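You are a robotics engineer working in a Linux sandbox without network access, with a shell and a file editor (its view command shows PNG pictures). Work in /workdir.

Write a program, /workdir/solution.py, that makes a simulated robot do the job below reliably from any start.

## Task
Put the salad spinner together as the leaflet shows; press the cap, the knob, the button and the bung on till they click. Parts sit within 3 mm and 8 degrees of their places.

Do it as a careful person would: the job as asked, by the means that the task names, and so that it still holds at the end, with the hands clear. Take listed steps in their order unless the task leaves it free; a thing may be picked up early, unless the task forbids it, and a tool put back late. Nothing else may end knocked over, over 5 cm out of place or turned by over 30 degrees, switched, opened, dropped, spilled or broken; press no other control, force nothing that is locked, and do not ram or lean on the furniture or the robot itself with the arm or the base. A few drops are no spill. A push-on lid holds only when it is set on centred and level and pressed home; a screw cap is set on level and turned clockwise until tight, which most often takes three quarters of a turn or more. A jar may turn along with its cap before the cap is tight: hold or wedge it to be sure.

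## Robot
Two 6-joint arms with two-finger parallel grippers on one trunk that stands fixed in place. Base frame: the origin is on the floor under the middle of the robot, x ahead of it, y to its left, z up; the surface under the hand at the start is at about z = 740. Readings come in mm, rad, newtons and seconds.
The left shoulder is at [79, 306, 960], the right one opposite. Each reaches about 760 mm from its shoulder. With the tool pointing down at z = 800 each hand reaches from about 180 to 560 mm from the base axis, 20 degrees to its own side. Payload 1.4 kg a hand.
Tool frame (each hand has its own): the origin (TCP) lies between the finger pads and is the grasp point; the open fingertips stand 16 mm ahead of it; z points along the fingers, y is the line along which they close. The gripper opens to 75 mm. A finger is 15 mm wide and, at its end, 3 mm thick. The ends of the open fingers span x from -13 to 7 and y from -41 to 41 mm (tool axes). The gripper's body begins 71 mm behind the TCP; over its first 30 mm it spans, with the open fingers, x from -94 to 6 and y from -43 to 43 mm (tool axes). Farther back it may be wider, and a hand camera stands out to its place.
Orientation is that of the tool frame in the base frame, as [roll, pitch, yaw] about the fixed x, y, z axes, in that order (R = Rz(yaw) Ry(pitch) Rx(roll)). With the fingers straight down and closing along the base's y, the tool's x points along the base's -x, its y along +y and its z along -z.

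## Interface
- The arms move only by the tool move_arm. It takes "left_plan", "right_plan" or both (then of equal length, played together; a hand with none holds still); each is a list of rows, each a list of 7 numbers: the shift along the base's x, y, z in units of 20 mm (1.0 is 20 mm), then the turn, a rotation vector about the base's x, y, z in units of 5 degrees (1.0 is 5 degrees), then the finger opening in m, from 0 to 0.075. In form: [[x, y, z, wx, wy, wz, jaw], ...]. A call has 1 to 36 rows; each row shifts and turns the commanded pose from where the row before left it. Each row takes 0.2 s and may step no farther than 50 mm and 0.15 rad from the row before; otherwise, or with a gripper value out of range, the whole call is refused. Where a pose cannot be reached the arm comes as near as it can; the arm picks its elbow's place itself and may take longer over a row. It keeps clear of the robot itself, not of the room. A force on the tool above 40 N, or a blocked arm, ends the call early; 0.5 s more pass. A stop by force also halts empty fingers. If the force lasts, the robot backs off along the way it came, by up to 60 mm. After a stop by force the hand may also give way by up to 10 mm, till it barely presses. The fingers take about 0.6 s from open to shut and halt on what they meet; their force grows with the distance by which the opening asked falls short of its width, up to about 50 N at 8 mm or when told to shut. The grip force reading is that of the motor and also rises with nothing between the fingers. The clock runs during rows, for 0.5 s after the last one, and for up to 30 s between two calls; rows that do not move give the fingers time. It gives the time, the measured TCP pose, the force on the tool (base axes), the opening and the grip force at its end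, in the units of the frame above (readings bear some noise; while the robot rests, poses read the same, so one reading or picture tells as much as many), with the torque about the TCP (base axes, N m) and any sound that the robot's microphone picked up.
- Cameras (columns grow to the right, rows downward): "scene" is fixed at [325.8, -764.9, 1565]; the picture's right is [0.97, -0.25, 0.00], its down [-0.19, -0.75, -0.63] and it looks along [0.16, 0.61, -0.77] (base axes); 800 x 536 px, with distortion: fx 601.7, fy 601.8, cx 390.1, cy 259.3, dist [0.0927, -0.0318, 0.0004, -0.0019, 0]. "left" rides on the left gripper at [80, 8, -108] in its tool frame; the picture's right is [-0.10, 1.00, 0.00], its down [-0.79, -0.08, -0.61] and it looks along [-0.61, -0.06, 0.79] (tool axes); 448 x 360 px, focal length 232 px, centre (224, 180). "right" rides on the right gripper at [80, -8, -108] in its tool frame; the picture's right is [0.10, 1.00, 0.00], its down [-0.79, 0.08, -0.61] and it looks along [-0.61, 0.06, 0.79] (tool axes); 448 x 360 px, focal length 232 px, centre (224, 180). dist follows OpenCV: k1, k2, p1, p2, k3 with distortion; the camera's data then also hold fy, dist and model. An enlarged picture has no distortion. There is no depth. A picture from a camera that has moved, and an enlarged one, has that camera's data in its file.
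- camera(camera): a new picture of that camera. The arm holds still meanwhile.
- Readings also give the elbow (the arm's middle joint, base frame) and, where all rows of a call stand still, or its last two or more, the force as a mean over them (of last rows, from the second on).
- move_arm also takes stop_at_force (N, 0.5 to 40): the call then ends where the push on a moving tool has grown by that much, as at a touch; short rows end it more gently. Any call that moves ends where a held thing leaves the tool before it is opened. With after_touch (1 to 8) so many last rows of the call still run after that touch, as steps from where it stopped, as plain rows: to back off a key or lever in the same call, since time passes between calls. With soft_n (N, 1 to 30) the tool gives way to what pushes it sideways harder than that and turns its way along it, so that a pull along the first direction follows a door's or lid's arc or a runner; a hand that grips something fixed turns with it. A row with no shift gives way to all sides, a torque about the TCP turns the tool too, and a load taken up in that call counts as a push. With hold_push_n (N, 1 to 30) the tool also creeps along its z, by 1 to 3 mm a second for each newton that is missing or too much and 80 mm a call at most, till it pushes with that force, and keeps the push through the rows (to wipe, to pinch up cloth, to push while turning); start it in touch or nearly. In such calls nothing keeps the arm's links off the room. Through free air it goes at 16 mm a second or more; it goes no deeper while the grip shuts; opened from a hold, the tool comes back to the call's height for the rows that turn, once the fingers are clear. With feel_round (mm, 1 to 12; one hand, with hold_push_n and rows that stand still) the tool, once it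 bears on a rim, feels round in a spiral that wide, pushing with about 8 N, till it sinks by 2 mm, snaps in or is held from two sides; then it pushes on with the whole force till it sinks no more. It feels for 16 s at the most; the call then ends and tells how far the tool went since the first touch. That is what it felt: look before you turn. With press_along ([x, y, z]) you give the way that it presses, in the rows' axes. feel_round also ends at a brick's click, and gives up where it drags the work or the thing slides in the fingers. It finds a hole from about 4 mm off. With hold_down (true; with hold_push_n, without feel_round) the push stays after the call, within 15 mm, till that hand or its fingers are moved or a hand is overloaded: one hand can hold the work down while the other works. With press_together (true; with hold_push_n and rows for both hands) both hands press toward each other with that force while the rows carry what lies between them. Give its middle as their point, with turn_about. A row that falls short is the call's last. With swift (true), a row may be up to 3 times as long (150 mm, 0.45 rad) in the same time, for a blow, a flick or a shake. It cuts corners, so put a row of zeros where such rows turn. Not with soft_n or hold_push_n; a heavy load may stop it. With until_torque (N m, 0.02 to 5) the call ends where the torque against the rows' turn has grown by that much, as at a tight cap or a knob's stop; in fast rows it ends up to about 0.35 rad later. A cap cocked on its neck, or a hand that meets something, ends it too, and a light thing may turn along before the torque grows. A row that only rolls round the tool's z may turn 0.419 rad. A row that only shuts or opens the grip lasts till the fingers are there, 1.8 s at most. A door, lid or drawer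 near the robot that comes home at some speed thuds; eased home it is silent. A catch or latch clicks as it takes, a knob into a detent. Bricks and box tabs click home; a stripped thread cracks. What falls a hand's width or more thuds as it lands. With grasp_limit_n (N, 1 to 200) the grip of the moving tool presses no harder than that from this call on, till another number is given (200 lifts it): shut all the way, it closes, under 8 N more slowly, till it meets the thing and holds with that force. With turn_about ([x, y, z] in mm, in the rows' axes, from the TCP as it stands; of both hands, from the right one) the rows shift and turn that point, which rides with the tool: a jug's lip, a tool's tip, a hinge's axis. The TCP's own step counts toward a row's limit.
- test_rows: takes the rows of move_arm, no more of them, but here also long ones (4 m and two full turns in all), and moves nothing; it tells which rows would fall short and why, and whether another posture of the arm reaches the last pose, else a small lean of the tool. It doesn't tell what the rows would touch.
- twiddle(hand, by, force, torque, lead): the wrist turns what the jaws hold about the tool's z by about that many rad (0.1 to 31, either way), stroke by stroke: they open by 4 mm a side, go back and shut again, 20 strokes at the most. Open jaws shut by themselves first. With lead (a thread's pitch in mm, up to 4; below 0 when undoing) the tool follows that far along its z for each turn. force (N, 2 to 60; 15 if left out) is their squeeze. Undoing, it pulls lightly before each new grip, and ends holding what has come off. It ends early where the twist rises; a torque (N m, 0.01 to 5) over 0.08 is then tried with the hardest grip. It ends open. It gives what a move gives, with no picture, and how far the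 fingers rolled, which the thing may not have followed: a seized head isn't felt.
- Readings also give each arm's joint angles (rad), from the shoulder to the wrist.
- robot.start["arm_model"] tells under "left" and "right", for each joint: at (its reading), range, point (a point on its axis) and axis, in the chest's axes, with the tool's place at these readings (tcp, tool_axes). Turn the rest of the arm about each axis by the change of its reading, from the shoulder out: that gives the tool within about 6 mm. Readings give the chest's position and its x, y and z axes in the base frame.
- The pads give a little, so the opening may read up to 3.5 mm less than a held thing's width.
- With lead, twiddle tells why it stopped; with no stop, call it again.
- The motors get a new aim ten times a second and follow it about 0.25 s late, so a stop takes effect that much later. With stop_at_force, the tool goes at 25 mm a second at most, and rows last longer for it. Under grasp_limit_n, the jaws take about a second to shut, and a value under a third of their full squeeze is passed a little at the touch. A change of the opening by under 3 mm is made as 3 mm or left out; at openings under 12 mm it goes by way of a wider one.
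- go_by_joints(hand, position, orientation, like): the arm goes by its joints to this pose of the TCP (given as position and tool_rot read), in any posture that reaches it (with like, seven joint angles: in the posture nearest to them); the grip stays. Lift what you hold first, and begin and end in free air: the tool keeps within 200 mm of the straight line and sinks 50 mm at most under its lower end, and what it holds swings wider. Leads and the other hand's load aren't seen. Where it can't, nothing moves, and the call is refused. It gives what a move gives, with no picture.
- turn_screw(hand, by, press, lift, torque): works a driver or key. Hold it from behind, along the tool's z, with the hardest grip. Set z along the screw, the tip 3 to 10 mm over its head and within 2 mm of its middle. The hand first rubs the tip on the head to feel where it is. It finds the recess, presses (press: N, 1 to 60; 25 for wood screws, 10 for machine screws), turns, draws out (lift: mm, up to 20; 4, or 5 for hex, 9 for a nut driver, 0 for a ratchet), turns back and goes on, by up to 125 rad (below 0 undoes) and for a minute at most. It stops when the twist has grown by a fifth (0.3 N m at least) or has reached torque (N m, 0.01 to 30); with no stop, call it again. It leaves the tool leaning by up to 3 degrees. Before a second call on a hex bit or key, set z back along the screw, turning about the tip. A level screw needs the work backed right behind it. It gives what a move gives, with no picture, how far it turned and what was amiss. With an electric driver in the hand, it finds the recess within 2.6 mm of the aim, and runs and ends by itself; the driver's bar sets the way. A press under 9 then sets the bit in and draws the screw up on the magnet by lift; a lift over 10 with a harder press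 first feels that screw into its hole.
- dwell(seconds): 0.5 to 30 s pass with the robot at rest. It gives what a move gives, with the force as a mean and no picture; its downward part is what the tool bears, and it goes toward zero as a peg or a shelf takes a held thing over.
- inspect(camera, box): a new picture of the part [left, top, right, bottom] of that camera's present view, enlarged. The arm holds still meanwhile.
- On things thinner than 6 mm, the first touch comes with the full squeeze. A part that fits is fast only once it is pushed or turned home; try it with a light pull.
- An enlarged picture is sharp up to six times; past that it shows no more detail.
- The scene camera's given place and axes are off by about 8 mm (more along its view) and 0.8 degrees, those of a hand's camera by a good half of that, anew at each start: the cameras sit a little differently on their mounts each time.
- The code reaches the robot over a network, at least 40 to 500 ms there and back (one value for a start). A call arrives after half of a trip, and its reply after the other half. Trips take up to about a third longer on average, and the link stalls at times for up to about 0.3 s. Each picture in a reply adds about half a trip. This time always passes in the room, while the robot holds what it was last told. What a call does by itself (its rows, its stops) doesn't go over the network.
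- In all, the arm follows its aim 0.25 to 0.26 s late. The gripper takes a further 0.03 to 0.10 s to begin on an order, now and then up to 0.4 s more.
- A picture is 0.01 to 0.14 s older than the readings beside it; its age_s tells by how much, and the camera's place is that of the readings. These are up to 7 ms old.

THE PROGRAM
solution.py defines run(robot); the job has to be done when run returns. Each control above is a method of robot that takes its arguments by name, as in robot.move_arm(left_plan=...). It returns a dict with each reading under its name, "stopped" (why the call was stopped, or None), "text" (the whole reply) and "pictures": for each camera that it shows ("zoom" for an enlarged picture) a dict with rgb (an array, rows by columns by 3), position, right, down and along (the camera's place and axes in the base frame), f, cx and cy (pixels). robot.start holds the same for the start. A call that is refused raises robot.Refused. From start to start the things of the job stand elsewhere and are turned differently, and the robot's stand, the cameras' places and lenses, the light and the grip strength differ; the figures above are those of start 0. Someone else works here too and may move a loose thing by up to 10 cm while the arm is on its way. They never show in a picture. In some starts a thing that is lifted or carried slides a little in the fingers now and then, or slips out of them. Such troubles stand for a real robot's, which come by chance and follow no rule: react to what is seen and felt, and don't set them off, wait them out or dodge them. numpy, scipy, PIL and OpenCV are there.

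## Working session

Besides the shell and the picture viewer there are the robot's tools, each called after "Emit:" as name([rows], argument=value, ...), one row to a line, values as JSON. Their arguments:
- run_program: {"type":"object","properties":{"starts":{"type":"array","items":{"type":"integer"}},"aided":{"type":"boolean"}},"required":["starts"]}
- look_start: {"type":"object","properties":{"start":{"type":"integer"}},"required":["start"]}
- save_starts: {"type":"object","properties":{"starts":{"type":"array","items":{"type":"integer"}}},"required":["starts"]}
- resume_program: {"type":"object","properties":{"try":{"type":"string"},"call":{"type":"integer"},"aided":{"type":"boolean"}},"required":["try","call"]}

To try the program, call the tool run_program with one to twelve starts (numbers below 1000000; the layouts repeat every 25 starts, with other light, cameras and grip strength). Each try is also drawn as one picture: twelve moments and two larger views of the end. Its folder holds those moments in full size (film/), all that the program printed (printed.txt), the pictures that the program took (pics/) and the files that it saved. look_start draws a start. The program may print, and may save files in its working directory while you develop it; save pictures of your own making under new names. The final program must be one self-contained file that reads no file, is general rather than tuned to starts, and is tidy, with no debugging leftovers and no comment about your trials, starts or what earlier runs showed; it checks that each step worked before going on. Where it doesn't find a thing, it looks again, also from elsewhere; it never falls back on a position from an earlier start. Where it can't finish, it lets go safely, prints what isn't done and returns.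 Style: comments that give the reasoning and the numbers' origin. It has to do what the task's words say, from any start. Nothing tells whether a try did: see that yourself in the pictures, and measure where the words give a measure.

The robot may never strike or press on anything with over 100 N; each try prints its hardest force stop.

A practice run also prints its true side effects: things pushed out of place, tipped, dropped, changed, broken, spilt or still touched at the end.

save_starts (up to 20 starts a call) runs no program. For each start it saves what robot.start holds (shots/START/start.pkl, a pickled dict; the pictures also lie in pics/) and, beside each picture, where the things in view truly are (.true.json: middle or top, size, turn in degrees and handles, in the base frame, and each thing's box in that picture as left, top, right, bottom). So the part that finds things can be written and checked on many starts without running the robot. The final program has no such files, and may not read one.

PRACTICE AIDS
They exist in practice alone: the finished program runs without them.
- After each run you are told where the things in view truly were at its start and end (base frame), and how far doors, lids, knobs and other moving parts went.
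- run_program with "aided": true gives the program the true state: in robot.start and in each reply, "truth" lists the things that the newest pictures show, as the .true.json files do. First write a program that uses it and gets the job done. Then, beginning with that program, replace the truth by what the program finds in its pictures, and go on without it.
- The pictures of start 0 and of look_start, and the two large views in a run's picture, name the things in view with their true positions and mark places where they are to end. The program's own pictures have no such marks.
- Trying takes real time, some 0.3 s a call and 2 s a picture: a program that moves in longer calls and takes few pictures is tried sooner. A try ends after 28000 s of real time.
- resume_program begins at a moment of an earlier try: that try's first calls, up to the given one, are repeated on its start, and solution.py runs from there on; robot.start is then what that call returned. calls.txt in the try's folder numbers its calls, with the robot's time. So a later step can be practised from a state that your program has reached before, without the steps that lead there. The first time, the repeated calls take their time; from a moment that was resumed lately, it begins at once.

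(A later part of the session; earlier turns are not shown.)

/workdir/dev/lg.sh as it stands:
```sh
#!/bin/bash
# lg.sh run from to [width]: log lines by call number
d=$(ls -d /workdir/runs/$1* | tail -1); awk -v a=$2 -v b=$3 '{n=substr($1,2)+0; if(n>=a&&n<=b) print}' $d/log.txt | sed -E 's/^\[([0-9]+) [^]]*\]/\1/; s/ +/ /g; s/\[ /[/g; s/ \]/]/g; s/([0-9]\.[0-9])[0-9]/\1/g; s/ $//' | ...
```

```bash
cd /workdir; dev/lg.sh 039_start167 1158 1360 150 | grep -vE "fit (scene|left|right) .*not visible" | grep -E "steer|seen at|ENTRY|in hand|CRANK|move|wheel" | cut -c1-125 | sed -n 1,125p
```

```text
1160 move l 36 [-255.4 758.3 247.2] -> [161.9 571.5 1044.7] F [1. 2.2 1.2] w 31.7 0.1
1161 move l 7 [-79.2 -10.8 -37.7] -> [82.3 556.3 1006.7] F [-0.1 2.7 1.] w 31.7 0.1
1163 move r 25 [324.8 335.5 -197.6] -> [423.1 -202.9 809.3] F [0.7 -0.1 0.1] w 41.0 0.0
1167 move r 3 [-1.5 -4.5 -21.8] -> [420.6 -207.5 787.6] F [-0.3 -0.6 2.2] w 41.0 0.1
1169 move r 3 [0.8 3.8 -7.4] -> [421.8 -206.7 780.] F [-3.2 -1.2 0.8] w 41.0 0.0
1170 move r 3 [-2.2 2.1 -4.6] -> [420.1 -205. 776.4] F [-2.9 -0.3 1.1] w 41.0 0.1
1171 move r 2 [0. 0. 0.] -> [420. -204.9 775.9] F [-3.9 -1. 1.4] w 21.4 52.4
1172 move r 6 [-2.9 -0.7 26.4] -> [418.2 -205.2 795.7] F [0.8 0.1 -2.] w 21.4 52.8
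1173 in hand [-1.1 -0.0 -0.3 0.0 -0.0 -0.2]
1175 move r 25 [-23.3 335.9 140.0] -> [392.9 129.7 938.6] F [-0.3 -0.1 0.7] w 21.4 52.9
1176 fit right px1.3 wheel m0.7 n147 s3.4 ok d [-1.7 0.7 -0.1] [0.5 -0.2 -0.2]
1179 CRANK here -14.64543047878514
1179 CRANK best 20 9.57799705710765
1179 fit right px2.3 wheel m0.7 n258 s0.5 ok d [-0.1 -0.0 -0.1] [0.3 -0.2 2.8]
1179 fit scene px4.0 wheel m0.8 n377 s3.9 ok d [0.8 -0.2 0.2] [-0. 0.0 -0.0]
1180 move r 7 [11.2 -7.0 -0.3] -> [404.2 123.3 938.2] F [0.3 1.9 0.3] w 21.4 52.7
1180 steer 46.1 at [1.0 0.4 44.9] slant 0.2 doubt 0.7
1182 fit right px3.0 wheel m0.7 n213 s3.6 ok d [1.2 -0.3 0.2] [0.1 -0.1 -0.0]
1182 fit scene px4.5 wheel m0.8 n423 s0.0 ok d [-0. 0.0 0.1] [-0.0 -0.0 -0.0]
1182 seen at [-0.8 0.3 45.4] slant 0.6 doubt 0.2
1183 move r 7 [1.4 -0.7 -13.0] -> [406.2 123.2 926.5] F [-0.5 0.1 1.7] w 21.4 53.2
1183 steer 33.5 at [2.2 0.9 33.3] slant 0.2 doubt 0.5
1184 move r 7 [0.8 -1.5 -12.4] -> [406.1 122.9 914.9] F [0.6 -0.8 0.8] w 21.4 52.9
1184 steer 21.3 at [1.9 0.5 21.9] slant 0.3 doubt 0.5
1185 move r 3 [-1.5 -0.4 0.4] -> [403.7 122.1 912.9] F [2.1 0.9 0.4] w 21.4 52.7
1185 steer 20.3 at [0.4 -1.0 19.8] slant 0.4 doubt 0.6
1187 fit right px3.2 wheel m0.7 n333 s1.3 ok d [-0.1 0.4 0.2] [0.0 -0.1 0.0]
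1187 fit scene px4.5 wheel m0.9 n394 s0.0 ok d [0.0 -0. 0.0] [-0.0 -0. 0.0]
1187 seen at [-0.0 -2.2 19.7] slant 0.4 doubt 0.1
1188 move r 2 [-0.0 3.1 -2.0] -> [404.6 124.3 913.] F [-0.7 -0.9 0.4] w 21.4 52.8
1188 steer 18.5 at [2.5 0.6 19.6] slant 0.3 doubt 0.3
1190 fit right px3.2 wheel m0.7 n335 s1.5 ok d [-0.1 0.4 -0.1] [0.1 -0.1 0.]
1190 fit scene px4.5 wheel m0.9 n386 s0.0 ok d [0.0 -0.0 0.0] [0.0 0.0 -0.0]
1190 seen at [1.5 -0.2 20.8] slant 0.4 doubt 0.1
1191 move r 3 [-1.2 0.1 -3.8] -> [403.7 124.9 908.3] F [0.4 -0.2 2.] w 21.4 53.2
1191 steer 18.0 at [2.3 0.6 15.4] slant 0.4 doubt 0.2
1192 move r 3 [-3.9 -2.4 -0.0] -> [402. 124.7 909.7] F [2.4 2. -1.7] w 21.4 53.1
1192 steer 18.0 at [0.4 0.5 16.8] slant 0.3 doubt 0.3
1193 move r 3 [1.5 1.3 -0.8] -> [402.6 123.7 908.1] F [0. 0.5 1.5] w 21.4 52.8
1193 steer 14.8 at [-0.2 0.5 15.2] slant 0.4 doubt 0.4
1194 move r 2 [-1.4 0.2 -1.0] -> [403.1 123.8 907.8] F [-0.8 0.2 1.6] w 21.4 52.9
1194 steer 14.3 at [0.4 0.6 14.9] slant 0.5 doubt 0.4
1195 move r 2 [-0.3 -0.6 -0.9] -> [402.9 123.8 907.6] F [-0.5 0.6 2.] w 21.4 53.3
1195 steer 14.0 at [0.5 0.6 14.8] slant 0.8 doubt 0.4
1196 move r 2 [-0.1 -0.4 -0.2] -> [403. 123.6 907.8] F [0.8 0.3 1.1] w 21.4 52.9
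1196 steer 14.1 at [0.7 0.5 15.1] slant 1.0 doubt 0.4
1197 move r 3 [1.8 -2.7 -4.1] -> [403.6 123.5 907.8] F [-2.3 -1.3 0.6] w 21.4 53.1
1197 steer 13.9 at [0.7 0.4 14.9] slant 0.5 doubt 0.4
1198 move r 3 [0.7 0.8 1.1] -> [403. 123.9 907.8] F [1.2 2.3 1.9] w 21.4 53.4
1198 steer 13.5 at [0.6 0.4 15.0] slant 0.7 doubt 0.5
1199 move r 2 [-0.5 -0.5 -0.8] -> [402.6 124.1 907.6] F [0.9 0.6 2.5] w 21.4 52.8
1199 steer 14.2 at [0.6 0.4 14.8] slant 0.8 doubt 0.5
1200 move r 2 [-0.3 -0.2 2.3] -> [402.9 123.5 908.1] F [2.3 2.6 -0.5] w 21.4 52.7
1200 steer 14.4 at [0.6 0.4 15.4] slant 1.3 doubt 0.5
1201 move r 3 [-1.1 -1.0 -4.6] -> [402.9 123.9 907.7] F [-0.8 -0.6 0.7] w 21.4 53.2
1201 steer 14.6 at [0.5 0.3 14.8] slant 0.4 doubt 0.5
1202 move r 3 [0.9 0.9 1.8] -> [403.4 123.6 907.8] F [-0.4 -0.5 0.7] w 21.4 53.0
1202 steer 14.1 at [0.5 0.3 14.8] slant 0.3 doubt 0.5
1203 move r 2 [-0.3 -0.3 -0.3] -> [403.6 123.3 907.6] F [0.4 0.8 2.1] w 21.4 53.4
1203 steer 14.5 at [0.5 0.2 14.6] slant 0.3 doubt 0.5
1204 move r 2 [-0.4 -0.3 -2.8] -> [403.2 123.5 907.1] F [-0.4 -0.5 3.2] w 21.4 53.1
1204 steer 12.6 at [0.6 0.2 14.1] slant 0.4 doubt 0.5
1205 move r 2 [-0.5 -0.2 -2.] -> [403. 123.4 906.9] F [0.4 0. 4.2] w 21.4 53.4
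1205 steer 12.2 at [0.5 0.1 14.0] slant 0.8 doubt 0.5
1206 move r 2 [-0.3 -0.0 -1.8] -> [402.9 123.8 906.7] F [-0.1 -0.8 4.5] w 21.4 53.3
1206 steer 12.1 at [0.7 0.4 13.9] slant 1.0 doubt 0.5
1207 move r 3 [-2.3 -0.9 -4.3] -> [403.7 125.3 906.5] F [-1.4 -2.1 4.4] w 21.4 52.9
1207 steer 12.0 at [1.6 1.6 13.6] slant 0.7 doubt 0.6
1208 move r 4 [0.1 -0.0 3.6] -> [403.7 124.9 906.8] F [0.6 0.4 2.7] w 21.4 52.9
1208 steer 11.6 at [1.5 1.7 14.1] slant 1.4 doubt 0.6
1209 move r 3 [-0.6 -2.1 -3.1] -> [403.9 125.2 906.8] F [-1.1 -0.6 3.9] w 21.4 53.3
1209 steer 12.2 at [1.4 1.7 13.9] slant 0.7 doubt 0.6
1210 move r 3 [0.0 -0.3 0.9] -> [404. 124.5 906.6] F [0.9 2. 4.6] w 21.4 52.7
1210 steer 12.0 at [1.3 1.6 13.9] slant 1.3 doubt 0.6
1212 fit right px3.2 wheel m0.7 n345 s0.2 ok d [-0.0 -0.2 0.0] [0.0 -0.0 1.5]
1212 fit scene px4.5 wheel m0.9 n366 s12.6 ok d [0.5 1.1 -0.] [-0.1 0.1 -0.1]
1212 seen at [-1.5 1.8 16.1] slant 1.9 doubt 0.2
1212 ENTRY FAILED
1213 move r 9 [3.1 3.1 16.3] -> [401.3 122.8 909.9] F [1.9 2.7 -1.] w 21.4 52.8
1215 fit right px3.1 wheel m0.7 n348 s2.1 ok d [-0.0 0.3 0.2] [0.2 -0.1 -0.3]
1215 fit scene px4.5 wheel m0.8 n379 s0.1 ok d [-0.0 -0.0 0.0] [0.0 0.0 -0.]
1215 seen at [-4.3 -2.0 16.3] slant 2.0 doubt 0.2
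1217 move l 18 [222.3 -328.2 7.0] -> [304.9 227.3 1013.2] F [0. 0.1 1.2] w 74.9 0.1
1219 fit left px0.8 wheel m0.8 n79 s2.4 ok d [-0.2 1.7 -0.4] [0.0 -0.0 0.1]
1222 fit right px3.2 wheel m0.7 n348 s0.2 ok d [0.0 0.1 0.0] [0.1 -0.0 -0.1]
1222 fit scene px4.5 wheel m0.7 n321 s0.0 ok d [-0. -0. -0.0] [0.0 0.0 0.0]
1222 fit left px3.0 wheel m0.7 n215 s0.6 ok d [0.0 0.1 -0.1] [-0.1 -0.0 0.0]
1222 seen at [-4.1 -2.7 16.2] slant 2.2 doubt 0.1
1223 move r 4 [-0.1 2.2 -1.4] -> [402.4 121.6 908.9] F [-0.4 1.7 1.6] w 21.4 53.3
1223 steer 18.5 at [-2.3 -2.1 15.1] slant 1.7 doubt 0.5
1226 fit right px3.2 wheel m0.7 n341 s0.3 ok d [0.1 0.0 -0.0] [0.1 -0.0 -0.0]
1226 fit scene px4.5 wheel m0.7 n323 s0.1 ok d [-0.0 -0.0 -0.0] [0.0 0.0 0.]
1226 fit left px3.0 wheel m0.7 n216 s0.3 ok d [0.0 0.1 0.0] [-0.0 -0.0 0.0]
1226 seen at [-4.1 -2.6 16.1] slant 1.7 doubt 0.1
1227 move r 3 [4.6 1.2 0.6] -> [404.6 123. 908.2] F [-0.7 -1.3 1.7] w 21.4 53.5
1227 steer 18.0 at [-0.6 0.0 15.1] slant 0.4 doubt 0.4
1228 move r 2 [0.4 -0.0 -2.9] -> [406.1 123.6 907.7] F [-0.7 0.3 2.4] w 21.4 52.7
1228 steer 13.4 at [1.0 0.7 14.7] slant 0.4 doubt 0.5
1229 move r 2 [-0.4 -0.2 -0.4] -> [406.2 123.6 907.5] F [-1.4 1.4 3.2] w 21.4 52.8
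1229 steer 13.4 at [1.1 0.8 14.7] slant 0.7 doubt 0.5
1230 move r 3 [-0.6 -0.5 1.8] -> [406. 124. 907.9] F [0.2 1.6 1.3] w 21.4 53.6
1230 steer 13.7 at [1.2 1.3 15.2] slant 1.1 doubt 0.5
1231 move r 3 [0.4 -2.8 -4.1] -> [406.5 123.9 908.2] F [-1.2 0.1 -0.1] w 21.4 52.8
1231 steer 13.3 at [1.5 1.0 15.3] slant 0.5 doubt 0.5
1232 move r 3 [0.2 0.5 2.2] -> [406.5 123.6 908.1] F [1.8 1.9 1.9] w 21.4 52.4
1232 steer 14.0 at [1.6 0.9 15.3] slant 1.1 doubt 0.5
1233 move r 2 [-1.9 -1.3 -2.2] -> [406. 122.6 908.7] F [-0.4 0.3 -1.2] w 21.4 53.0
1233 steer 14.7 at [0.8 -0.1 15.7] slant 0.5 doubt 0.5
1234 move r 2 [0.6 1.5 2.4] -> [404.5 122.6 908.2] F [2.5 1.8 0.4] w 21.4 53.0
1234 steer 15.7 at [0.1 -0.9 15.3] slant 0.5 doubt 0.5
1235 move r 2 [0.1 1.2 -2.0] -> [404. 123.2 907.6] F [-0.5 -1. 2.3] w 21.4 53.3
1235 steer 15.1 at [-0.2 -0.4 14.7] slant 0.4 doubt 0.6
1236 move r 2 [0.3 0.4 -0.7] -> [405.8 123.9 907.6] F [-1.8 -2.2 0.6] w 21.4 52.9
1236 steer 14.3 at [1.2 0.6 14.8] slant 0.7 doubt 0.6
1237 move r 2 [-1.3 -0.8 1.5] -> [405.6 123.7 908.1] F [1.8 1.2 1.3] w 21.4 52.6
1237 steer 14.6 at [1.0 0.5 15.2] slant 0.7 doubt 0.6
1238 move r 2 [-0.9 -0.4 0.4] -> [405.3 124. 908.2] F [2.5 2.9 1.1] w 21.4 53.0
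1238 steer 15.4 at [1.1 0.5 15.4] slant 0.9 doubt 0.6
1239 move r 2 [-0.9 -0.4 -1.7] -> [404.2 123.8 907.9] F [2.4 1.9 1.2] w 21.4 53.2
1239 steer 13.4 at [0.4 0.1 15.2] slant 1.2 doubt 0.6
1240 move r 4 [-4.4 0.3 -6.1] -> [404.1 124.3 907.3] F [-1.7 -2.5 2.1] w 21.4 52.6
1240 steer 13.2 at [0.1 0.4 14.2] slant 0.2 doubt 0.6
1241 move r 3 [1.3 1.0 0.7] -> [404.6 124. 906.9] F [-0.9 -1.1 4.3] w 21.4 52.6
1241 steer 12.2 at [-0.1 1.0 14.0] slant 0.7 doubt 0.6
1242 move r 2 [1.6 -1.4 -1.5] -> [404.9 123.9 906.7] F [-0.7 -1.5 4.9] w 21.4 53.1
```

```bash
cd /workdir; python3 dev/build.py --final --lib; python3 dev/names.py tmp/lib.py; python3 dev/build.py --final; grep -n "DEV\|checkpoint\|FIRST\|# dev\|open(\|pickle\|truth" solution.py; awk 'length>120' solution.py | wc -l; cat src/00_head.py src/10_geometry.py src/20_shapes.py | grep -v "# dev"
```

```text
/workdir/tmp/lib.py 2648 lines
UNDEFINED top self
UNDEFINED top points
UNDEFINED top r0
UNDEFINED top z0
UNDEFINED top r1
UNDEFINED top z1
UNDEFINED top share
UNDEFINED top heights
unused top []
unused local edges {'eye'}
unused attrs set()
/workdir/solution.py 2648 lines
538:    The truth differs from the readings by an offset in each joint, a sag that grows with
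0
"""Puts the salad spinner together as its leaflet shows.

The parts have to meet within a few tenths of a mm, while the arms' readings are off by several
mm and degrees, and the cameras' stated places by little less. So nothing is done blind:

- Each part is a solid of revolution. Its colour tells where to look for it, and its edges,
  laid on those of an enlarged picture, tell its pose.
- One Kalman filter holds the poses of all things together with the errors of the arms and the
  cameras. A picture that shows the held part next to its guide thus fixes the one against the
  other, however poorly either is known in the room.
- For each part, the hand, the grip and the path are chosen from what is then known. A part that
  cannot go to its place in one grip is put by and gripped anew, or first shoved to a handier spot.
- The part is steered onto its guide by sight and feel, lowered or pressed till it clicks, and
  seen to sit there before the next one is fetched. After a mishap, the part is looked for anew.

Units are mm, rad and N, in the robot's base frame unless said otherwise.
"""
import contextlib
import functools
import itertools
import re

import cv2
import numpy as np
from scipy.spatial import ConvexHull, cKDTree
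from scipy.spatial.distance import cdist
from scipy.spatial.transform import Rotation

# ======================================================================================
# Poses (4 x 4 matrices; mm and rad) and the arms' kinematics
# ======================================================================================

UP = np.array([0.0, 0.0, 1.0])
DEG = np.pi / 180


class Trouble(Exception):
    """A step did not work out; the caller may try again."""


def norm(v):
    return np.linalg.norm(v, axis=-1)


def unit(v):
    v = np.asarray(v, float)
    return v / (norm(v)[..., None] + 1e-12)


def wrap(angle):
    return (angle + np.pi) % (2 * np.pi) - np.pi


def skew(v):
    return np.array([[0, -v[2], v[1]], [v[2], 0, -v[0]], [-v[1], v[0], 0]])


def rotation(vector):
    return cv2.Rodrigues(np.array(vector, float))[0]


def rotation_vector(R):
    return Rotation.from_matrix(R).as_rotvec()


def pose(position=(0, 0, 0), R=None):
    T = np.zeros(np.shape(position)[:-1] + (4, 4)) + np.eye(4)
    T[..., :3, 3] = position
    if R is not None:
        T[..., :3, :3] = R
    return T


def about(axis, angle):
    """The pose, or stack of poses, that turns about axis 0, 1 or 2."""
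    T = np.tile(np.eye(4), np.shape(angle) + (1, 1))
    i, j = (axis + 1) % 3, (axis + 2) % 3
    T[..., i, i] = T[..., j, j] = np.cos(angle)
    T[..., j, i] = np.sin(angle)
    T[..., i, j] = -np.sin(angle)
    return T


def inverse(T):
    return np.linalg.inv(T)


def put(T, points):
    return np.asarray(points, float) @ T[:3, :3].T + T[:3, 3]


def raised(T, height):
    return pose(UP * height) @ T


def nudged(T, step):
    """T shifted by step[:3] and turned about its own origin by step[3:]."""
    return pose(T[:3, 3] + step[:3], rotation(step[3:]) @ T[:3, :3])


def step_to(goal, T):
    """The step that nudges T into goal."""
    return np.r_[goal[:3, 3] - T[:3, 3], rotation_vector(goal[:3, :3] @ T[:3, :3].T)]


def lever(offset):
    """Carries a small motion (shift, turn) of a body over to the point at this offset."""
    A = np.eye(6)
    A[:3, 3:] = -skew(offset)
    return A


def both(R):
    """Turns the shift and the turn of a small motion into other axes."""
    return np.kron(np.eye(2), R)


def tilt_of(T):
    return np.arccos(np.clip(T[2, 2], -1, 1))


def yaw_of(T):
    return np.arctan2(T[1, 0], T[0, 0])


def leaning(heading, lean):
    """A tool that points down, leaning with its fingers along heading, the camera behind."""
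    return about(2, heading) @ about(1, np.pi - lean)


# Lengths and ranges are those of robot.start["arm_model"]. The joints as counted here:
# azimuth, shoulder, elbow bend, wrist pitch, wrist swing, roll.
ARM_BASE = {"left": np.array([60.0, 300, 960]), "right": np.array([60.0, -300, 960])}
SHOULDER_OUT, UPPER_ARM, FOREARM, FOREARM_KINK, WRIST_LINK = 20.0, 264.0, 252.2, 0.2402, 74.0
TCP_FROM_WRIST = np.array([44.0, 0, 165.5])
# The least bend keeps the arm 5 mm short of straight, where it could not correct its reach.
JOINT_LOW = np.array([-2.0, -1.536, 0.28, -1.536, -1.3, -2.059])
JOINT_HIGH = np.array([2.0, 2.059, 2.81, 1.536, 1.3, 2.059])


def bearing_of(side, point):
    x, y, _ = point - ARM_BASE[side]
    return np.arctan2(y, x)


def joints_for(side, T, least_bend=0.0):
    """Joint angles for a tool pose or a stack of them. Beyond reach, the arm points that way."""
    wrist = T[..., :3, 3] - T[..., :3, :3] @ TCP_FROM_WRIST - ARM_BASE[side]
    azimuth = np.arctan2(wrist[..., 1], wrist[..., 0])
    local = about(2, -azimuth) @ T
    pitch = np.arctan2(local[..., 0, 2], local[..., 2, 2]) % (2 * np.pi)
    swing = -np.arcsin(np.clip(local[..., 1, 2], -1, 1))
    roll = np.arctan2(local[..., 1, 0], local[..., 1, 1])
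    out = norm(wrist[..., :2]) - SHOULDER_OUT - WRIST_LINK * np.sin(pitch)
    up = wrist[..., 2] - WRIST_LINK * np.cos(pitch)
    cosine = (out ** 2 + up ** 2 - UPPER_ARM ** 2 - FOREARM ** 2) / (2 * UPPER_ARM * FOREARM)
    bend = np.arccos(np.clip(cosine, -1, np.cos(least_bend)))
    shoulder = np.arctan2(out, up) - np.arctan2(FOREARM * np.sin(bend),
                                                UPPER_ARM + FOREARM * np.cos(bend))
    return np.stack([azimuth, shoulder, bend, pitch - shoulder - bend - FOREARM_KINK, swing, roll], -1)


def links_at(side, q):
    """The frames after each of the six joints, and last the tool's."""
    T, frames = pose(ARM_BASE[side]), []
    offsets = [(0, 0, 0), (SHOULDER_OUT, 0, 0), UP * UPPER_ARM, UP * FOREARM, UP * WRIST_LINK, (0, 0, 0)]
    for offset, axis, angle in zip(offsets, (2, 1, 1, 1, 0, 2), q + [0, 0, 0, FOREARM_KINK, 0, 0]):
        T = T @ pose(offset) @ about(axis, angle)
        frames.append(T)
    return frames + [T @ pose(TCP_FROM_WRIST)]


def tool_at(side, q):
    return links_at(side, q)[-1]


def joint_effects(side, q):
    """The tool's small motion (shift, turn) for each joint's."""
    *links, tool = links_at(side, q)
    axes = np.array([T[:3, axis] for T, axis in zip(links, (2, 1, 1, 1, 0, 2))])
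    return np.c_[np.cross(axes, tool[:3, 3] - np.array(links)[:, :3, 3]), axes].T

# ======================================================================================
# Shapes: the parts, the boards and the hand
# ======================================================================================


class Turned:
    """Solids of revolution about upright axes, each (x, y, profile).

    A profile lists (radius, height) from the bottom, up the outside and over the top.
    The circles at the radius `teeth` are those of a gear's jagged rim; grip widths show that
    it bears 1.9 mm farther in."""

    def __init__(self, *solids, teeth=None):
        bands, creases, cloud = [], [], []
        for x, y, profile in solids:
            p = np.array(profile, float)
            run = np.diff(p, axis=0)
            normals = unit(run[:, ::-1] * [1, -1])
            bands += [(x, y, *a, *b, *n) for a, b, n in zip(p, p[1:], normals)]
            closed = np.allclose(p[0], p[-1])
            for i, corner in enumerate(p[:len(p) - closed]):
                a, b = normals[i - 1 if i or closed else 0], normals[min(i, len(normals) - 1)]
                bend = np.arctan2(a[0] * b[1] - a[1] * b[0], a @ b)
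                if not closed and i in (0, len(p) - 1):
                    bend = np.pi / 2  # an open end meets another solid
                if corner[0] > 0:
                    creases.append((x, y, *corner, *a, *b, bend))
        self.bands, self.creases, self.teeth = np.array(bands), np.array(creases), teeth
        for x, y, r0, z0, r1, z1, _, _ in bands:
            gap = np.clip(max(r0, r1) / 7, 3, 9)
            for share in np.linspace(0, 1, int(np.hypot(r1 - r0, z1 - z0) / gap) + 2):
                r = min(r0 + share * (r1 - r0), teeth - 1.9 if teeth else np.inf)
                a = np.linspace(0, 2 * np.pi, int(2 * np.pi * r / gap) + 1, endpoint=False)
                cloud += zip(x + r * np.cos(a), y + r * np.sin(a), 0 * a + z0 + share * (z1 - z0))
        # The outward-facing bands' hulls together make the silhouette.
        ring = about(2, np.arange(0, 360, 15) * DEG)[:, :3, 0]
        self.hulls = [np.r_[r0 * ring + (x, y, z0), r1 * ring + (x, y, z1)]
                      for x, y, r0, z0, r1, z1, outward, _ in bands if outward > 0.05]
        self.cloud = np.unique(np.round(cloud, 2), axis=0)
        self.radius, self.height = norm(self.cloud[:, :2]).max(), self.cloud[:, 2].max()
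        self.middle = UP * self.height / 2
        self.size = np.hypot(teeth or self.radius, self.height / 2)
        self.flip = pose(2 * self.middle) @ about(0, np.pi)
        self.large = self.radius > 20

    def top(self, points):
        """The height of the upper surface over or under each point, leaving out pins and sockets."""
        _, _, r0, z0, r1, z1, _, _ = self.bands[(self.bands[:, 7] > 0.05) & (self.bands[:, 2] > 15)].T
        share = (norm(points[:, None, :2]) - r0) / (r1 - r0)
        heights = z0 + np.clip(share, 0, 1) * (z1 - z0)
        return np.where((share >= 0) & ((share <= 1) | (r1 < 15)), heights, -np.inf).max(1)

    def blocks(self, points, eye):
        """Which of the lines from the points to the eye run through the shape."""
        x0, y0, r0, z0, r1, z1 = self.bands[:, :6].T
        x, y, z = points[:, :1] - x0, points[:, 1:2] - y0, points[:, 2:] - z0
        dx, dy, dz = unit(eye - points).T[..., None]
        flat = z0 == z1
        with np.errstate(all="ignore"):
            t = -z / dz
            r = np.hypot(x + t * dx, y + t * dy)
            hit = flat & (t > 0) & ((r - r0) * (r - r1) <= 0)
            slope = (r1 - r0) / np.where(flat, 1, z1 - z0)
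            r = r0 + slope * z
            a, b = dx * dx + dy * dy - (slope * dz) ** 2, x * dx + y * dy - r * slope * dz
            root = np.sqrt(b * b - a * (x * x + y * y - r * r))
            for t in ((-b - root) / a, (-b + root) / a):
                share = (z + t * dz) / (z1 - z0)
                hit |= ~flat & (t > 0) & (share >= 0) & (share <= 1)
        return hit.any(1)

    def edges(self, eye, gap):
        """Points on the creases and outlines that the eye sees, their tangents, and their
        outward normals (zero where the edge is no outline)."""
        creases = self.creases
        if self.teeth and gap < 1.5:  # so fine a look would see the single teeth
            creases = creases[creases[:, 2] != self.teeth]
        counts = np.clip(2 * np.pi * creases[:, 2] / gap, 10, 240).astype(int)
        a = np.concatenate([np.arange(n) * 2 * np.pi / n for n in counts])
        c = np.repeat(creases, counts, axis=0)
        out = np.c_[np.cos(a), np.sin(a), 0 * a]
        points = out * c[:, 2:3] + c[:, [0, 1, 3]]
        sides = out * c[:, 4:5] + UP * c[:, 5:6], out * c[:, 6:7] + UP * c[:, 7:8]
        one, other = ((side * (eye - points)).sum(1) > 0 for side in sides)
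        outline = (one != other) & (c[:, 8] > 0)
        sharp = np.abs(c[:, 8]) > 32 * DEG  # a softer bend shows only as an outline
        rows = [np.c_[points, -out[:, 1], out[:, 0], 0 * a, sum(sides), outline][outline | one & other & sharp]]
        for x, y, r0, z0, r1, z1, nr, nz in self.bands[self.bands[:, 6] > 0.05]:
            grazing = (r0 - nz * (eye[2] - z0) / nr) / np.hypot(eye[0] - x, eye[1] - y)
            if abs(grazing) >= 1:
                continue
            n = int(np.clip(np.hypot(r1 - r0, z1 - z0) / gap, 1, 40))
            for a in np.arctan2(eye[1] - y, eye[0] - x) + np.arccos(grazing) * np.array([-1, 1]):
                out = np.array([np.cos(a), np.sin(a), 0])
                run = out * (r1 - r0) + UP * (z1 - z0)
                rows.append(np.c_[out * r0 + (x, y, z0) + (np.arange(n)[:, None] + 0.5) / n * run,
                                  np.tile(np.r_[run, out * nr + UP * nz, 1], (n, 1))])
        rows = np.vstack(rows)
        rows = rows[~self.blocks(rows[:, :3] + 0.15 * rows[:, 6:9], eye)]
        return rows[:, :3], unit(rows[:, 3:6]), rows[:, 6:9] * rows[:, 9:]


class Wire:
    """Straight edges along paths of points."""

    def __init__(self, *paths):
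        self.lines = [pair for path in paths for pair in itertools.pairwise(np.array(path, float))]
        self.middle = np.mean(self.lines, axis=(0, 1))
        self.size = norm(np.array(self.lines) - self.middle).max()

    def edges(self, eye, gap):
        rows = [np.r_[a + share * (b - a), unit(b - a)] for a, b in self.lines
                for share in np.linspace(0, 1, int(norm(b - a) / gap) + 3)[1:-1]]
        rows = np.array(rows)
        return rows[:, :3], rows[:, 3:], 0 * rows[:, 3:]


def lathe(*profile, teeth=None):
    return Turned((0, 0, profile), teeth=teeth)


def pin(x, y, radius, foot, top):
    return x, y, [(radius, foot), (radius, top - 1), (radius - 1, top), (0, top)]


def dome(radius, foot):
    return [(radius, foot), (0.93 * radius, foot + 1.1), (0.78 * radius, foot + 1.9), (0.45 * radius, foot + 2.7),
            (0, foot + 3)]


def socket(x, outer, inner, foot, top):
    return x, 0, [(outer, foot), (outer, top), (inner + 1, top), (inner, top - 1), (inner, foot)]


# The measures of the parts and the boards come from enlarged pictures of them. A part's frame
# lies in the middle of its underside, as it sits in the spinner.
PLANET_PINS = [25.5 * np.array([np.cos(a), np.sin(a)]) for a in np.radians([90, 210, 330])]
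BRAKE_X, BUNG_X, CRANK_X = -73.0, 73.0, 33.0
SHAPES = {
    "bowl": lathe((0, 0), (66, 0), (72, 5), (90, 100), (87, 100), (68.5, 5), (3.5, 5), (3.5, 30), (0, 30)),
    "basket": lathe((4.5, 0), (62, 0), (78, 78), (76, 78), (60.7, 4), (9, 4), (9, 20),
                    (4.5, 20), (4.5, 0)),
    "plate": lathe((0, 0), (72, 0), (72, 5.3), (79, 5.3), (79, 8.3), (5.95, 8.3), (5.95, 73.1), (5, 74.3), (0, 74.3)),
    "lid": Turned((0, 0, [(6.7, 8), (92, 8), (92, 0), (95, 0), (95, 11), (53, 11), (53, 23),
                          (49, 23), (48, 22), (48, 11), (6.7, 11), (6.7, 8)]),
                  socket(BRAKE_X, 11, 6.4, 11, 25), socket(BUNG_X, 14.5, 10.8, 11, 19),
                  *[pin(x, y, 3, 11, 27) for x, y in PLANET_PINS]),
    "sun": lathe((6.5, 0), (11.8, 0), (11.8, 10), (9.4, 10), (9.4, 19), (6.5, 19), (6.5, 0), teeth=11.8),
    "planet": lathe((3.5, 0), (16.4, 0), (16.4, 10), (7, 10), (7, 19), (3.5, 19), (3.5, 0), teeth=16.4),
    "wheel": Turned((0, 0, [(6.7, 0), (47, 0), (47, 25), (12, 25), (12, 37), (6.7, 37), (6.7, 0)]),
                    pin(CRANK_X, 0, 4, 25, 41)),
    "collar": lathe((6.5, 0), (11, 0), (11, 9), (6.5, 9), (6.5, 0)),
    "knob": lathe((0, 17), (4.3, 17), (4.3, 0), (7.8, 0), (7.8, 17.7), (11.4, 30), (11.4, 44), (6.9, 49), (0, 49)),
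    "cap": lathe((0, 9), (6.4, 9), (6.4, 0), (12, 0), *dome(12, 12)),
    "plunger": lathe((0, 0), (5, 0), (6, 1), (6, 22.4), (5, 23.4), (0, 23.4)),
    "button": lathe((0, 17), (11.4, 17), (11.4, 0), (15, 0), *dome(15, 20)),
    "bung": lathe((0, 0), (9.3, 0), (10.5, 1.2), (10.5, 6), (14.5, 6), (14.5, 9), (6.5, 9), (6.5, 22),
                  (5.5, 23), (0, 23)),
}
CRANK_PIN = Turned(pin(0, 0, 4, 0, 16))
REVERSIBLE = "collar", "plunger"  # the same either way up
LYING = {"planet": (90, 130), "knob": (83,), "bung": (122,)}  # their tilts when fallen over; the others' is 90
TABLE_Z, BOARD_Z = 740.0, 748.0
BOARD_HALF = np.array([167.5, 150.0])
BOARD = Wire([(x, y, 0) for x, y in BOARD_HALF * [(1, 1), (1, -1), (-1, -1), (-1, 1), (1, 1)]])


class Convex:
    """The hull of some points, thought larger by pad."""

    def __init__(self, points, pad=0.0):
        hull = ConvexHull(np.array(points, float))
        self.corners, self.pad = hull.points[hull.vertices], pad
        self.planes = np.unique(np.round(hull.equations, 4), axis=0)
        self.middle = (self.corners.min(0) + self.corners.max(0)) / 2
        self.size = norm(self.corners - self.middle).max() + pad

    def distance(self, points):
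        """A lower bound of each point's distance, negative inside."""
        return (points @ self.planes[:, :3].T + self.planes[:, 3]).max(1) - self.pad

    def blocks(self, points, eye, margin):
        above = points @ self.planes[:, :3].T + self.planes[:, 3] - margin
        rate = (eye - points) @ self.planes[:, :3].T
        crossing = -above / np.where(rate == 0, 1e-9, rate)
        return np.where(rate < 0, crossing, 0).max(1, initial=0) < np.where(rate < 0, 1, crossing).min(1, initial=1)


def box(xs, ys, zs, pad=0.0):
    return Convex(list(itertools.product(xs, ys, zs)), pad)


# A finger as its own camera shows it: (z, x of its slanting back, thickness). Its front
# edge runs straight at x = 6. The pad grips about the point PAD.
FINGER = [(13.2, -7.1, 3.0), (-11.8, -28.6, 7.6), (-45.5, -57.7, 21.9), (-71, -72, 26)]
PAD = np.array([-1.5, 0, 10])
HAND_BODY = box((-94, 6), (-43, 43), (-101, -71), 3)  # as the robot's description gives it
WRIST = Convex([(x, y, z) for z, r in ((-101, 32), (-190, 62), (-275, 62))
                for x in (-44 - r, -44 + r) for y in (-r, r)], 3)
BOOM = box((-15, 80), (-12, 12), (-126, -112), 3)
CAMERA_BOX = box((72, 101), (-19, 19), (-131, -102), 3)
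ARM_LINK = box((-55, 55), (-45, 45), (-40, 300))
# The space through which the hand's camera sees the pads.
SIGHT = Convex([(x + dx, y, z) for x, z, r in ((70, -90, 3), (14, -8, 7)) for y in (-r, r) for dx in (-r, r)])


@functools.cache
def hand_pieces(width):
    """Convex pieces of the hand at this opening, in the tool's frame; the fingers come first."""
    pieces = []
    for side in (1, -1):
        rings = [[(x, side * (width / 2 + y), z) for x in (6, back) for y in (0, thick)]
                 for z, back, thick in FINGER]
        tip = [(6, side * (width / 2 + y), 16) for y in (0, 2.5)]
        pieces += [Convex(tip + rings[0] + rings[1]), Convex(rings[1] + rings[2] + rings[3])]
    return pieces + [HAND_BODY, WRIST, BOOM, CAMERA_BOX]


def finger_edges(width):
    """The edges of the open fingers that their own camera sees best."""
    paths = [[(6, 2.5, 16), (6, 7.6, -11.8), (6, 21.9, -45.5)],
             [(4.7, 0.13, 16), (-7.1, -0.35, 13.2), (-36.5, 1.2, -20.9)]]
    return Wire(*[[(x, side * (width / 2 + y), z) for x, y, z in path] for path in paths for side in (1, -1)])
```

```bash
cd /workdir; grep -v "# dev$" src/70_finding.py
```

```text
# ======================================================================================
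# Finding the boards and the parts: colour gives a clue, outline and edges give the pose
# ======================================================================================

COLOURS = {"bowl": "white", "lid": "white", "plate": "white", "basket": "green", "wheel": "green",
           "knob": "red", "button": "blue", "planet": "orange", "sun": "yellow", "bung": "yellow",
           "cap": "white", "collar": "grey", "plunger": "black"}
DULL = "white", "grey", "black"  # the hands and the other parts show these too
CELL = 2.0  # mm to a cell of the table's map
MAP = np.moveaxis(np.mgrid[200:800:CELL, -800:800:CELL, 0:1][..., 0], 0, -1)  # all that is in reach


def ramp(x, low, high):
    return np.clip((x - low) / (high - low), 0, 1)


@functools.lru_cache(3)
def colours_in(view):
    """For each colour, how far each pixel has it. Tints are logarithms of ratios, which shade
    changes little, and are taken against the wood, which cancels the camera's cast. Each ramp
    spans the gap between a colour's tints and those of its neighbours in the cameras' pictures."""
    red, green, blue = np.log(cv2.GaussianBlur(view.rgb.astype(np.float32), (0, 0), 0.7) + 10).transpose(2, 0, 1)
    tints = np.dstack([red - green, green - blue, green])
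    wood = np.all(np.abs(tints - (0.22, 0.46, 5)) < (0.14, 0.16, 1), axis=2)
    wood = np.median(tints[wood], axis=0) if wood.mean() > 0.05 else (0.22, 0.44, np.median(green))
    redder, yellower, lighter = (tints - np.float32(wood)).transpose(2, 0, 1)
    neutral = 1 - ramp(np.abs(redder - 0.55 * yellower), 0.12, 0.25)
    crimson = ramp(0.45 * redder - yellower, 0.17, 0.32)
    return {
        "green": ramp(-redder, 0.15, 0.35) * ramp(yellower, -0.25, -0.1),
        "yellow": ramp(yellower - 2 * redder, 0.12, 0.35) * ramp(redder, -0.15, -0.05),
        "orange": ramp(redder - 0.5 * np.clip(yellower, 0, 0.35), 0.08, 0.18) * (1 - crimson),
        "red": ramp(redder, 0.2, 0.4) * crimson,
        "blue": ramp(-yellower, 0.42, 0.6),
        "white": ramp(-yellower, 0.05, 0.18) * ramp(yellower, -0.55, -0.42) * ramp(lighter, -0.9, -0.5) * neutral,
        "grey": ramp(-yellower - 0.12 * lighter, 0.08, 0.2) * ramp(yellower, -0.55, -0.42) * neutral,
        "black": ramp(-lighter - 2 * yellower, 1.0, 1.5) * ramp(yellower, -0.55, -0.42),
        "wood": ramp(yellower, -0.2, -0.12) * ramp(-yellower, -0.4, -0.25) * neutral,
        "board": lighter - 2 * redder,  # the boards are paler than the table
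    }


def paint(canvas, pixels):
    cv2.fillConvexPoly(canvas, cv2.convexHull(np.int32(pixels * 16)), 1, cv2.LINE_8, 4)


def unexplained(bench, view, colour):
    """Which pixels are not accounted for by known things that may show this colour."""
    things = [(part.pose, part.shape.hulls) for part in bench.parts
              if part.known and (colour in DULL or COLOURS[part.kind] == colour)]
    if colour in DULL:
        for arm in bench.arms:
            own = view.camera is arm.camera
            things.append((arm.pose, [piece.corners for piece in hand_pieces(round(arm.width))[:5 if own else None]]))
            things += [(T, [ARM_LINK.corners]) for T in links_at(arm.side, arm.q)[1:3] if not own]
    covered, back = np.zeros(view.rgb.shape[:2], np.uint8), inverse(view.camera.pose)
    for T, hulls in things:
        for hull in hulls:
            points = put(back @ T, hull)
            if points[:, 2].min() > 5:
                u = view.pixels(points)
                paint(covered, (u[:, None] + 2.5 * view.f / points[:, 2:, None] * SPINS[::6, :2, 0]).reshape(-1, 2))
    return np.float32(1 - covered)


def mapped(view, image, height):
    """The image laid out on the table's map, as if all in it were at this height."""
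    back = inverse(view.camera.pose)
    K = np.array([[view.f, 0, view.centre[0]], [0, view.f, view.centre[1]], [0, 0, 1]])
    H = np.c_[CELL * back[:3, 1], CELL * back[:3, 0], put(back, MAP[0, 0] + UP * height)]
    ahead = put(back, MAP + UP * height)[..., 2] > 20
    return cv2.warpPerspective(image, K @ H, MAP.shape[1::-1], flags=cv2.INTER_LINEAR | cv2.WARP_INVERSE_MAP) * ahead


def clues(bench, view, kind):
    """The points where a patch of the part's colour and size stands out, the likeliest first."""
    shape, colour = SHAPES[kind], COLOURS[kind]
    height, cells = BOARD_Z + shape.height / 2, shape.size / CELL
    free, tints = unexplained(bench, view, colour), colours_in(view)
    # The leaflet's drawings and the cloths have the colours too, but neither wood nor parts around them.
    ground = np.maximum(tints["wood"], 1 - unexplained(bench, view, "white"))
    patch, ground, valid = (mapped(view, image * free, height) for image in (tints[colour], ground, 1))
    inner, outer, ground, around = (cv2.GaussianBlur(image, (0, 0), share * cells) for image, share in
                                    ((patch, 0.45), (patch, 1.2), (ground, 1.2), (valid, 1.2)))
    score = (inner - outer / (around + 0.1)) * ramp(ground / (around + 0.01), 0.25, 0.55) * bench.in_area(MAP)
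    peaks = (score > 0.13) & (score == cv2.dilate(score, np.ones((int(2 * cells) | 1,) * 2, np.uint8)))
    return (MAP[peaks] + UP * height)[np.argsort(-score[peaks])]


def resting_tilts(kind):
    """The tilts at which a part can rest on level ground; a large one is taken to stand upright."""
    return np.radians([0] if SHAPES[kind].large else [0, *LYING.get(kind, [90]), 180])


def leaning_attitudes():
    """Against an edge or another thing, a part may rest any way: axes all round, 16 degrees apart."""
    n = np.arange(150) + 0.5
    return about(2, n * np.pi * (3 - np.sqrt(5))) @ about(1, np.arccos(1 - n / 75))


def best_spins(view, shape, T):
    """The three turns of T about its axis that lay the shape's edges on most contrast."""
    def contrast(T):
        M = inverse(view.camera.pose) @ T
        points = put(M, shape.edges(inverse(M)[:3, 3], 3)[0])
        u = np.int32(view.pixels(points[view.shows(points)]) + 0.5)
        return view.contrast[u[:, 1], u[:, 0]].sum() / len(points)
    return sorted(T @ SPINS, key=contrast)[:-4:-1]


class Sighting:
    """The likeliest pose of a part of this kind near a clue. `score` tells whether there is such a
    part at all; `rank` compares it with other poses and kinds."""

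    def __init__(self, bench, view, kind, point):
        self.view, self.kind, self.shape = view, kind, SHAPES[kind]
        self.rank, self.score, self.pose = 0.0, 0.0, None
        self.eye, self.back, self.hidden = view.camera.pose, inverse(view.camera.pose), bench.hider(view.camera)
        centre = put(self.back, point)
        # Cut off by the picture's border, a sheet of paper may look like a small part.
        if not view.shows(centre, 0 if self.shape.large else 1.2 * self.shape.size * view.f / max(centre[2], 20)):
            return
        # The outlines are compared on a small canvas, with 20 pixels to the part's size.
        self.scale, self.origin = 20 / self.shape.size * centre[2] / view.f, view.pixels(centre)
        free, colour = unexplained(bench, view, COLOURS[kind]), colours_in(view)[COLOURS[kind]]
        warp = np.c_[np.eye(2) * self.scale, 56 - self.origin * self.scale]
        self.free, self.colour = (cv2.warpAffine(cv2.GaussianBlur(image, (0, 0), 0.4 / self.scale), warp, (113, 113))
                                  for image in (free, free * colour))
        # The part's middle is on the line of sight, where that passes half its height above the ground.
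        line = self.behind(self.origin, np.arange(900, TABLE_Z, -1.0))
        ground = bench.obstacles(bench.parts).floor(line) if self.shape.large else bench.ground(line)
        self.ground = TABLE_Z if kind == "bowl" else ground[np.argmax(line[:, 2] - self.shape.middle[2] <= ground)]
        if self.shape.large:
            tried = self.likeliest(np.eye(4)[None], 1)
            if tried and kind in LEAFLET_YAW:  # only the edges tell the yaw
                tried = best_spins(view, self.shape, self.judge(tried[0])[2])
        else:
            lying = np.vstack([SPINS @ about(1, tilt) for tilt in resting_tilts(kind)[1:-1]])
            tried = (self.likeliest(about(1, [0, np.pi]), 2) + self.likeliest(lying, 4)
                     + self.likeliest(leaning_attitudes(), 5))
        if tried:
            best = max(map(self.judge, tried), key=lambda verdict: verdict[0])
            if not self.shape.large and kind not in REVERSIBLE:
                best = max(best, self.judge(best[2] @ self.shape.flip), key=lambda verdict: verdict[0])
            self.rank, self.score, self.pose = best

    @property
    def sure(self):
        """Outline and edges each score 1 at the most. Nothing else comes near a large part, though its
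        own shadow takes some of its outline. A stain or a drawing may score 1.3 as a small part, and
        printed lines even more as a dull ring that is seen edge-on, which is a mere rectangle."""
        if self.score < 1.4 or self.shape.large:
            return self.shape.large and self.score > 1.2
        edge_on = abs(unit(self.pose[:3, 3] - self.eye[:3, 3]) @ self.pose[:3, 2]) < 0.25
        return self.rank > (2.9 if edge_on and self.kind in ("cap", "collar") else 1.9)

    def likeliest(self, attitudes, count):
        """The poses in these attitudes that look most like the picture at a glance, no two alike."""
        guesses, chosen = [], []
        for R in attitudes[attitudes[:, 2, 2] > (-0.1 if self.kind in REVERSIBLE else -2), :3, :3]:
            overlap, shift = self.overlap(self.resting(R, self.origin), 20)
            if overlap > 0.3:
                T = self.resting(R, self.origin + shift / self.scale)
                guesses.append((overlap + self.glance(T), T))
        for _, T in sorted(guesses, key=lambda guess: -guess[0]):
            if all(T[:3, 2] @ other[:3, 2] < np.cos(20 * DEG) for other in chosen):
                chosen.append(T)
        return chosen[:count]

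    def glance(self, T):
        """How well the edges at T run along those of the picture, blurred till a gear's teeth merge."""
        M = self.back @ T
        points, tangents, _ = self.shape.edges(inverse(M)[:3, 3], self.shape.size / 8)
        u, ahead = (self.view.pixels(put(M, at)) for at in (points, points + tangents))
        return self.view.agreement(u[None], unit(ahead - u)[:, ::-1] * [1, -1], 1.2 / self.scale)[0]

    def judge(self, T):
        """Fits the part's edges from this guess; gives the rank, the score and the pose."""
        steady = np.abs(tilt_of(T) - resting_tilts(self.kind)).min() < 1.5 * DEG
        tilt, aside = 3 if self.shape.large else 0.7 if steady else 10, 0.2 * self.shape.size
        A = both(self.back[:3, :3]) @ lever(-T[:3, :3] @ self.shape.middle)
        cov = A @ np.diag(spread((aside, aside, 5), (tilt, tilt, 8)) ** 2) @ A.T
        fit = Fit(self.view, self.shape, self.back @ T, cov, self.hidden, starts=1)
        T = self.eye @ fit.pose
        score = fit.match * (fit.count >= 14) + self.overlap(T, 1)[0] + 0.05 * steady
        # An upright cap's edges are all there in the picture of one that is upside down, so a pose
        # also gains by the length of the edges that it explains.
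        explained = (fit.match - 0.45) * fit.length / (2 * np.pi * self.shape.size)
        rank = score + explained + self.glance(T) / 2 + 0.15 * steady
        return rank, score, T

    def behind(self, pixel, heights):
        """The points at these heights on the pixel's line of sight."""
        ray = self.eye[:3, :3] @ np.r_[(pixel - self.view.centre) / self.view.f, 1]
        return self.eye[:3, 3] + np.multiply.outer(heights - self.eye[2, 3], ray / ray[2])

    def resting(self, R, pixel):
        """The pose in this attitude that rests on the ground with its middle behind the pixel."""
        low = ((self.shape.cloud - self.shape.middle) @ R[2]).min()
        return pose(self.behind(pixel, self.ground - low) - R @ self.shape.middle, R)

    def overlap(self, T, slack):
        """How well the outline at T covers the colour and no more, at its best shift."""
        inside = np.zeros((113 - 2 * slack,) * 2, np.uint8)
        for hull in self.shape.hulls:
            paint(inside, (self.view.pixels(put(self.back @ T, hull)) - self.origin) * self.scale + 56 - slack)
        rim = cv2.dilate(inside, cv2.getStructuringElement(cv2.MORPH_ELLIPSE, (13, 13))) - inside
        covered, seen, spilt = (cv2.matchTemplate(image, np.float32(mask), cv2.TM_CCORR) for image, mask in
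                                ((self.colour, inside), (self.free, inside), (self.colour, rim)))
        share = covered / (np.maximum(seen, 0.7 * inside.sum()) + spilt + 1)
        _, best, _, at = cv2.minMaxLoc(share)
        return best, np.array(at) - slack


def settle(bench, part):
    """Learns from the part's lying on something: how high it is, and at which tilt it rests."""
    T, J = part.frame()
    points, large = put(T, part.shape.cloud), part.shape.large
    foot = points[points[:, 2] < points[:, 2].min() + (4 if large else 9)]
    foot = (foot[::3, None] + 3 * SPINS[::9, :3, 0]).reshape(-1, 3)
    under = bench.obstacles(bench.parts).floor(foot) if large else bench.ground(foot + 7 * UP)
    under = np.array([TABLE_Z]) if part.kind == "bowl" else under
    flat = np.ptp(under) < 0.5
    # Across an edge a part may rest at any tilt; if it looks steady all the same, it is on the
    # upper or the lower side, whichever has most of its foot.
    rest, hinge = min(resting_tilts(part.kind), key=lambda tilt: abs(tilt - tilt_of(T))), unit(np.cross(UP, T[:3, 2]))
    info, turn = np.zeros((6, 6)), (rest - tilt_of(T)) * hinge
    if norm(turn) < (10 if flat else 3.5) * DEG:
        sure = flat or large and np.mean(under == under.max()) > 0.7
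        level = np.sin(rest) < 0.1
        info[2, 2] = (3.5 if not sure else 0.3 if level else 0.7) ** -2
        fixed = np.diag([1, 1, 0]) if level else np.outer(hinge, hinge)  # the turns that resting rules out
        info[3:, 3:] = fixed / (DEG * (0.15 if sure and level else 1.5)) ** 2
        ground = np.median(under)
    else:
        info[2, 2], ground, turn = (1.5 + np.ptp(under) / 2) ** -2, under.mean(), 0 * turn
        part.doubt(spread(1, 2 if large else 4))  # one view may mistake a tilt
    J = lever(part.middle - T[:3, 3]) @ J
    sink = part.middle[2] + ((points - part.middle) @ rotation(turn)[2]).min() - ground
    if sink < 5 + 3 * np.sqrt(J[2] @ bench.belief.cov @ J[2]):  # else it hangs on a pin, or lies on another part
        bench.belief.learn(J, info, info @ np.r_[0, 0, -sink, turn])


def spot(bench, view, parts):
    """Looks for these parts in a view, and takes an enlarged picture of each clue."""
    for kind in COLOURS:
        if not any(part.kind == kind and not part.known for part in parts):
            continue
        for point in clues(bench, view, kind)[:6]:
            large = SHAPES[kind].large
            # Parts of one colour are told apart by their shapes.
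            rivals = {part.kind: part for part in parts if not part.known and part.shape.large == large
                      and (COLOURS[part.kind] == COLOURS[kind] or {COLOURS[part.kind], COLOURS[kind]} <= set(DULL))}
            if kind not in rivals:
                break
            close = bench.shoot(view.camera, point, SHAPES[kind].size + 25)
            best = max((Sighting(bench, close, rival, point) for rival in rivals), key=lambda sighting: sighting.rank)
            if best.sure:
                part = rivals[best.kind]
                part.reset(best.pose, spread(30, 8))
                part.known = bench.measure(close, part)
                if part.known and (part.kind == "bowl" or bench.boards[0].known):
                    settle(bench, part)


def board_slopes(bench, view):
    """How the wood gets paler along x and along y of the map; last, where the view shows that."""
    free = unexplained(bench, view, "white") * colours_in(view)["wood"]
    shade = cv2.GaussianBlur(mapped(view, colours_in(view)["board"], BOARD_Z), (0, 0), 1.2)
    valid = cv2.erode(mapped(view, free, BOARD_Z), np.ones((3, 3)))
    return np.array([np.tanh(cv2.Sobel(shade, -1, i, 1 - i) / 0.25) * valid for i in (0, 1)] + [valid])


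def find_boards(bench, slopes):
    """One board lies to either side of the bowl; each is paler than the table along its four edges."""
    offsets = MAP - bench.part("bowl").pose[:3, 3]
    for board, side in zip(bench.boards, (1, -1)):
        options = []
        for turn in about(2, np.arange(-8, 9, 1.0) * DEG):
            shape = np.zeros((241, 241), np.uint8)
            paint(shape, put(turn, np.array(BOARD.lines)[:, 0])[:, 1::-1] / CELL + 120)
            score = sum(cv2.filter2D(slopes[i] / (slopes[2] + 0.5), -1, cv2.Sobel(np.float32(shape), -1, i, 1 - i) / 8,
                                     borderType=cv2.BORDER_CONSTANT) for i in (0, 1))
            # The bowl stands on the table, so the board begins beyond its foot.
            score[(side * offsets[..., 1] < BOARD_HALF[1] + 55) | (norm(offsets[..., :2]) > 480)] = 0
            options.append((score.max(), len(options), pose(MAP.reshape(-1, 3)[score.argmax()] + UP * BOARD_Z) @ turn))
        board.reset(max(options)[2], spread((3, 3, 0.1), (0.05, 0.05, 0.8)))
        board.known = True
```

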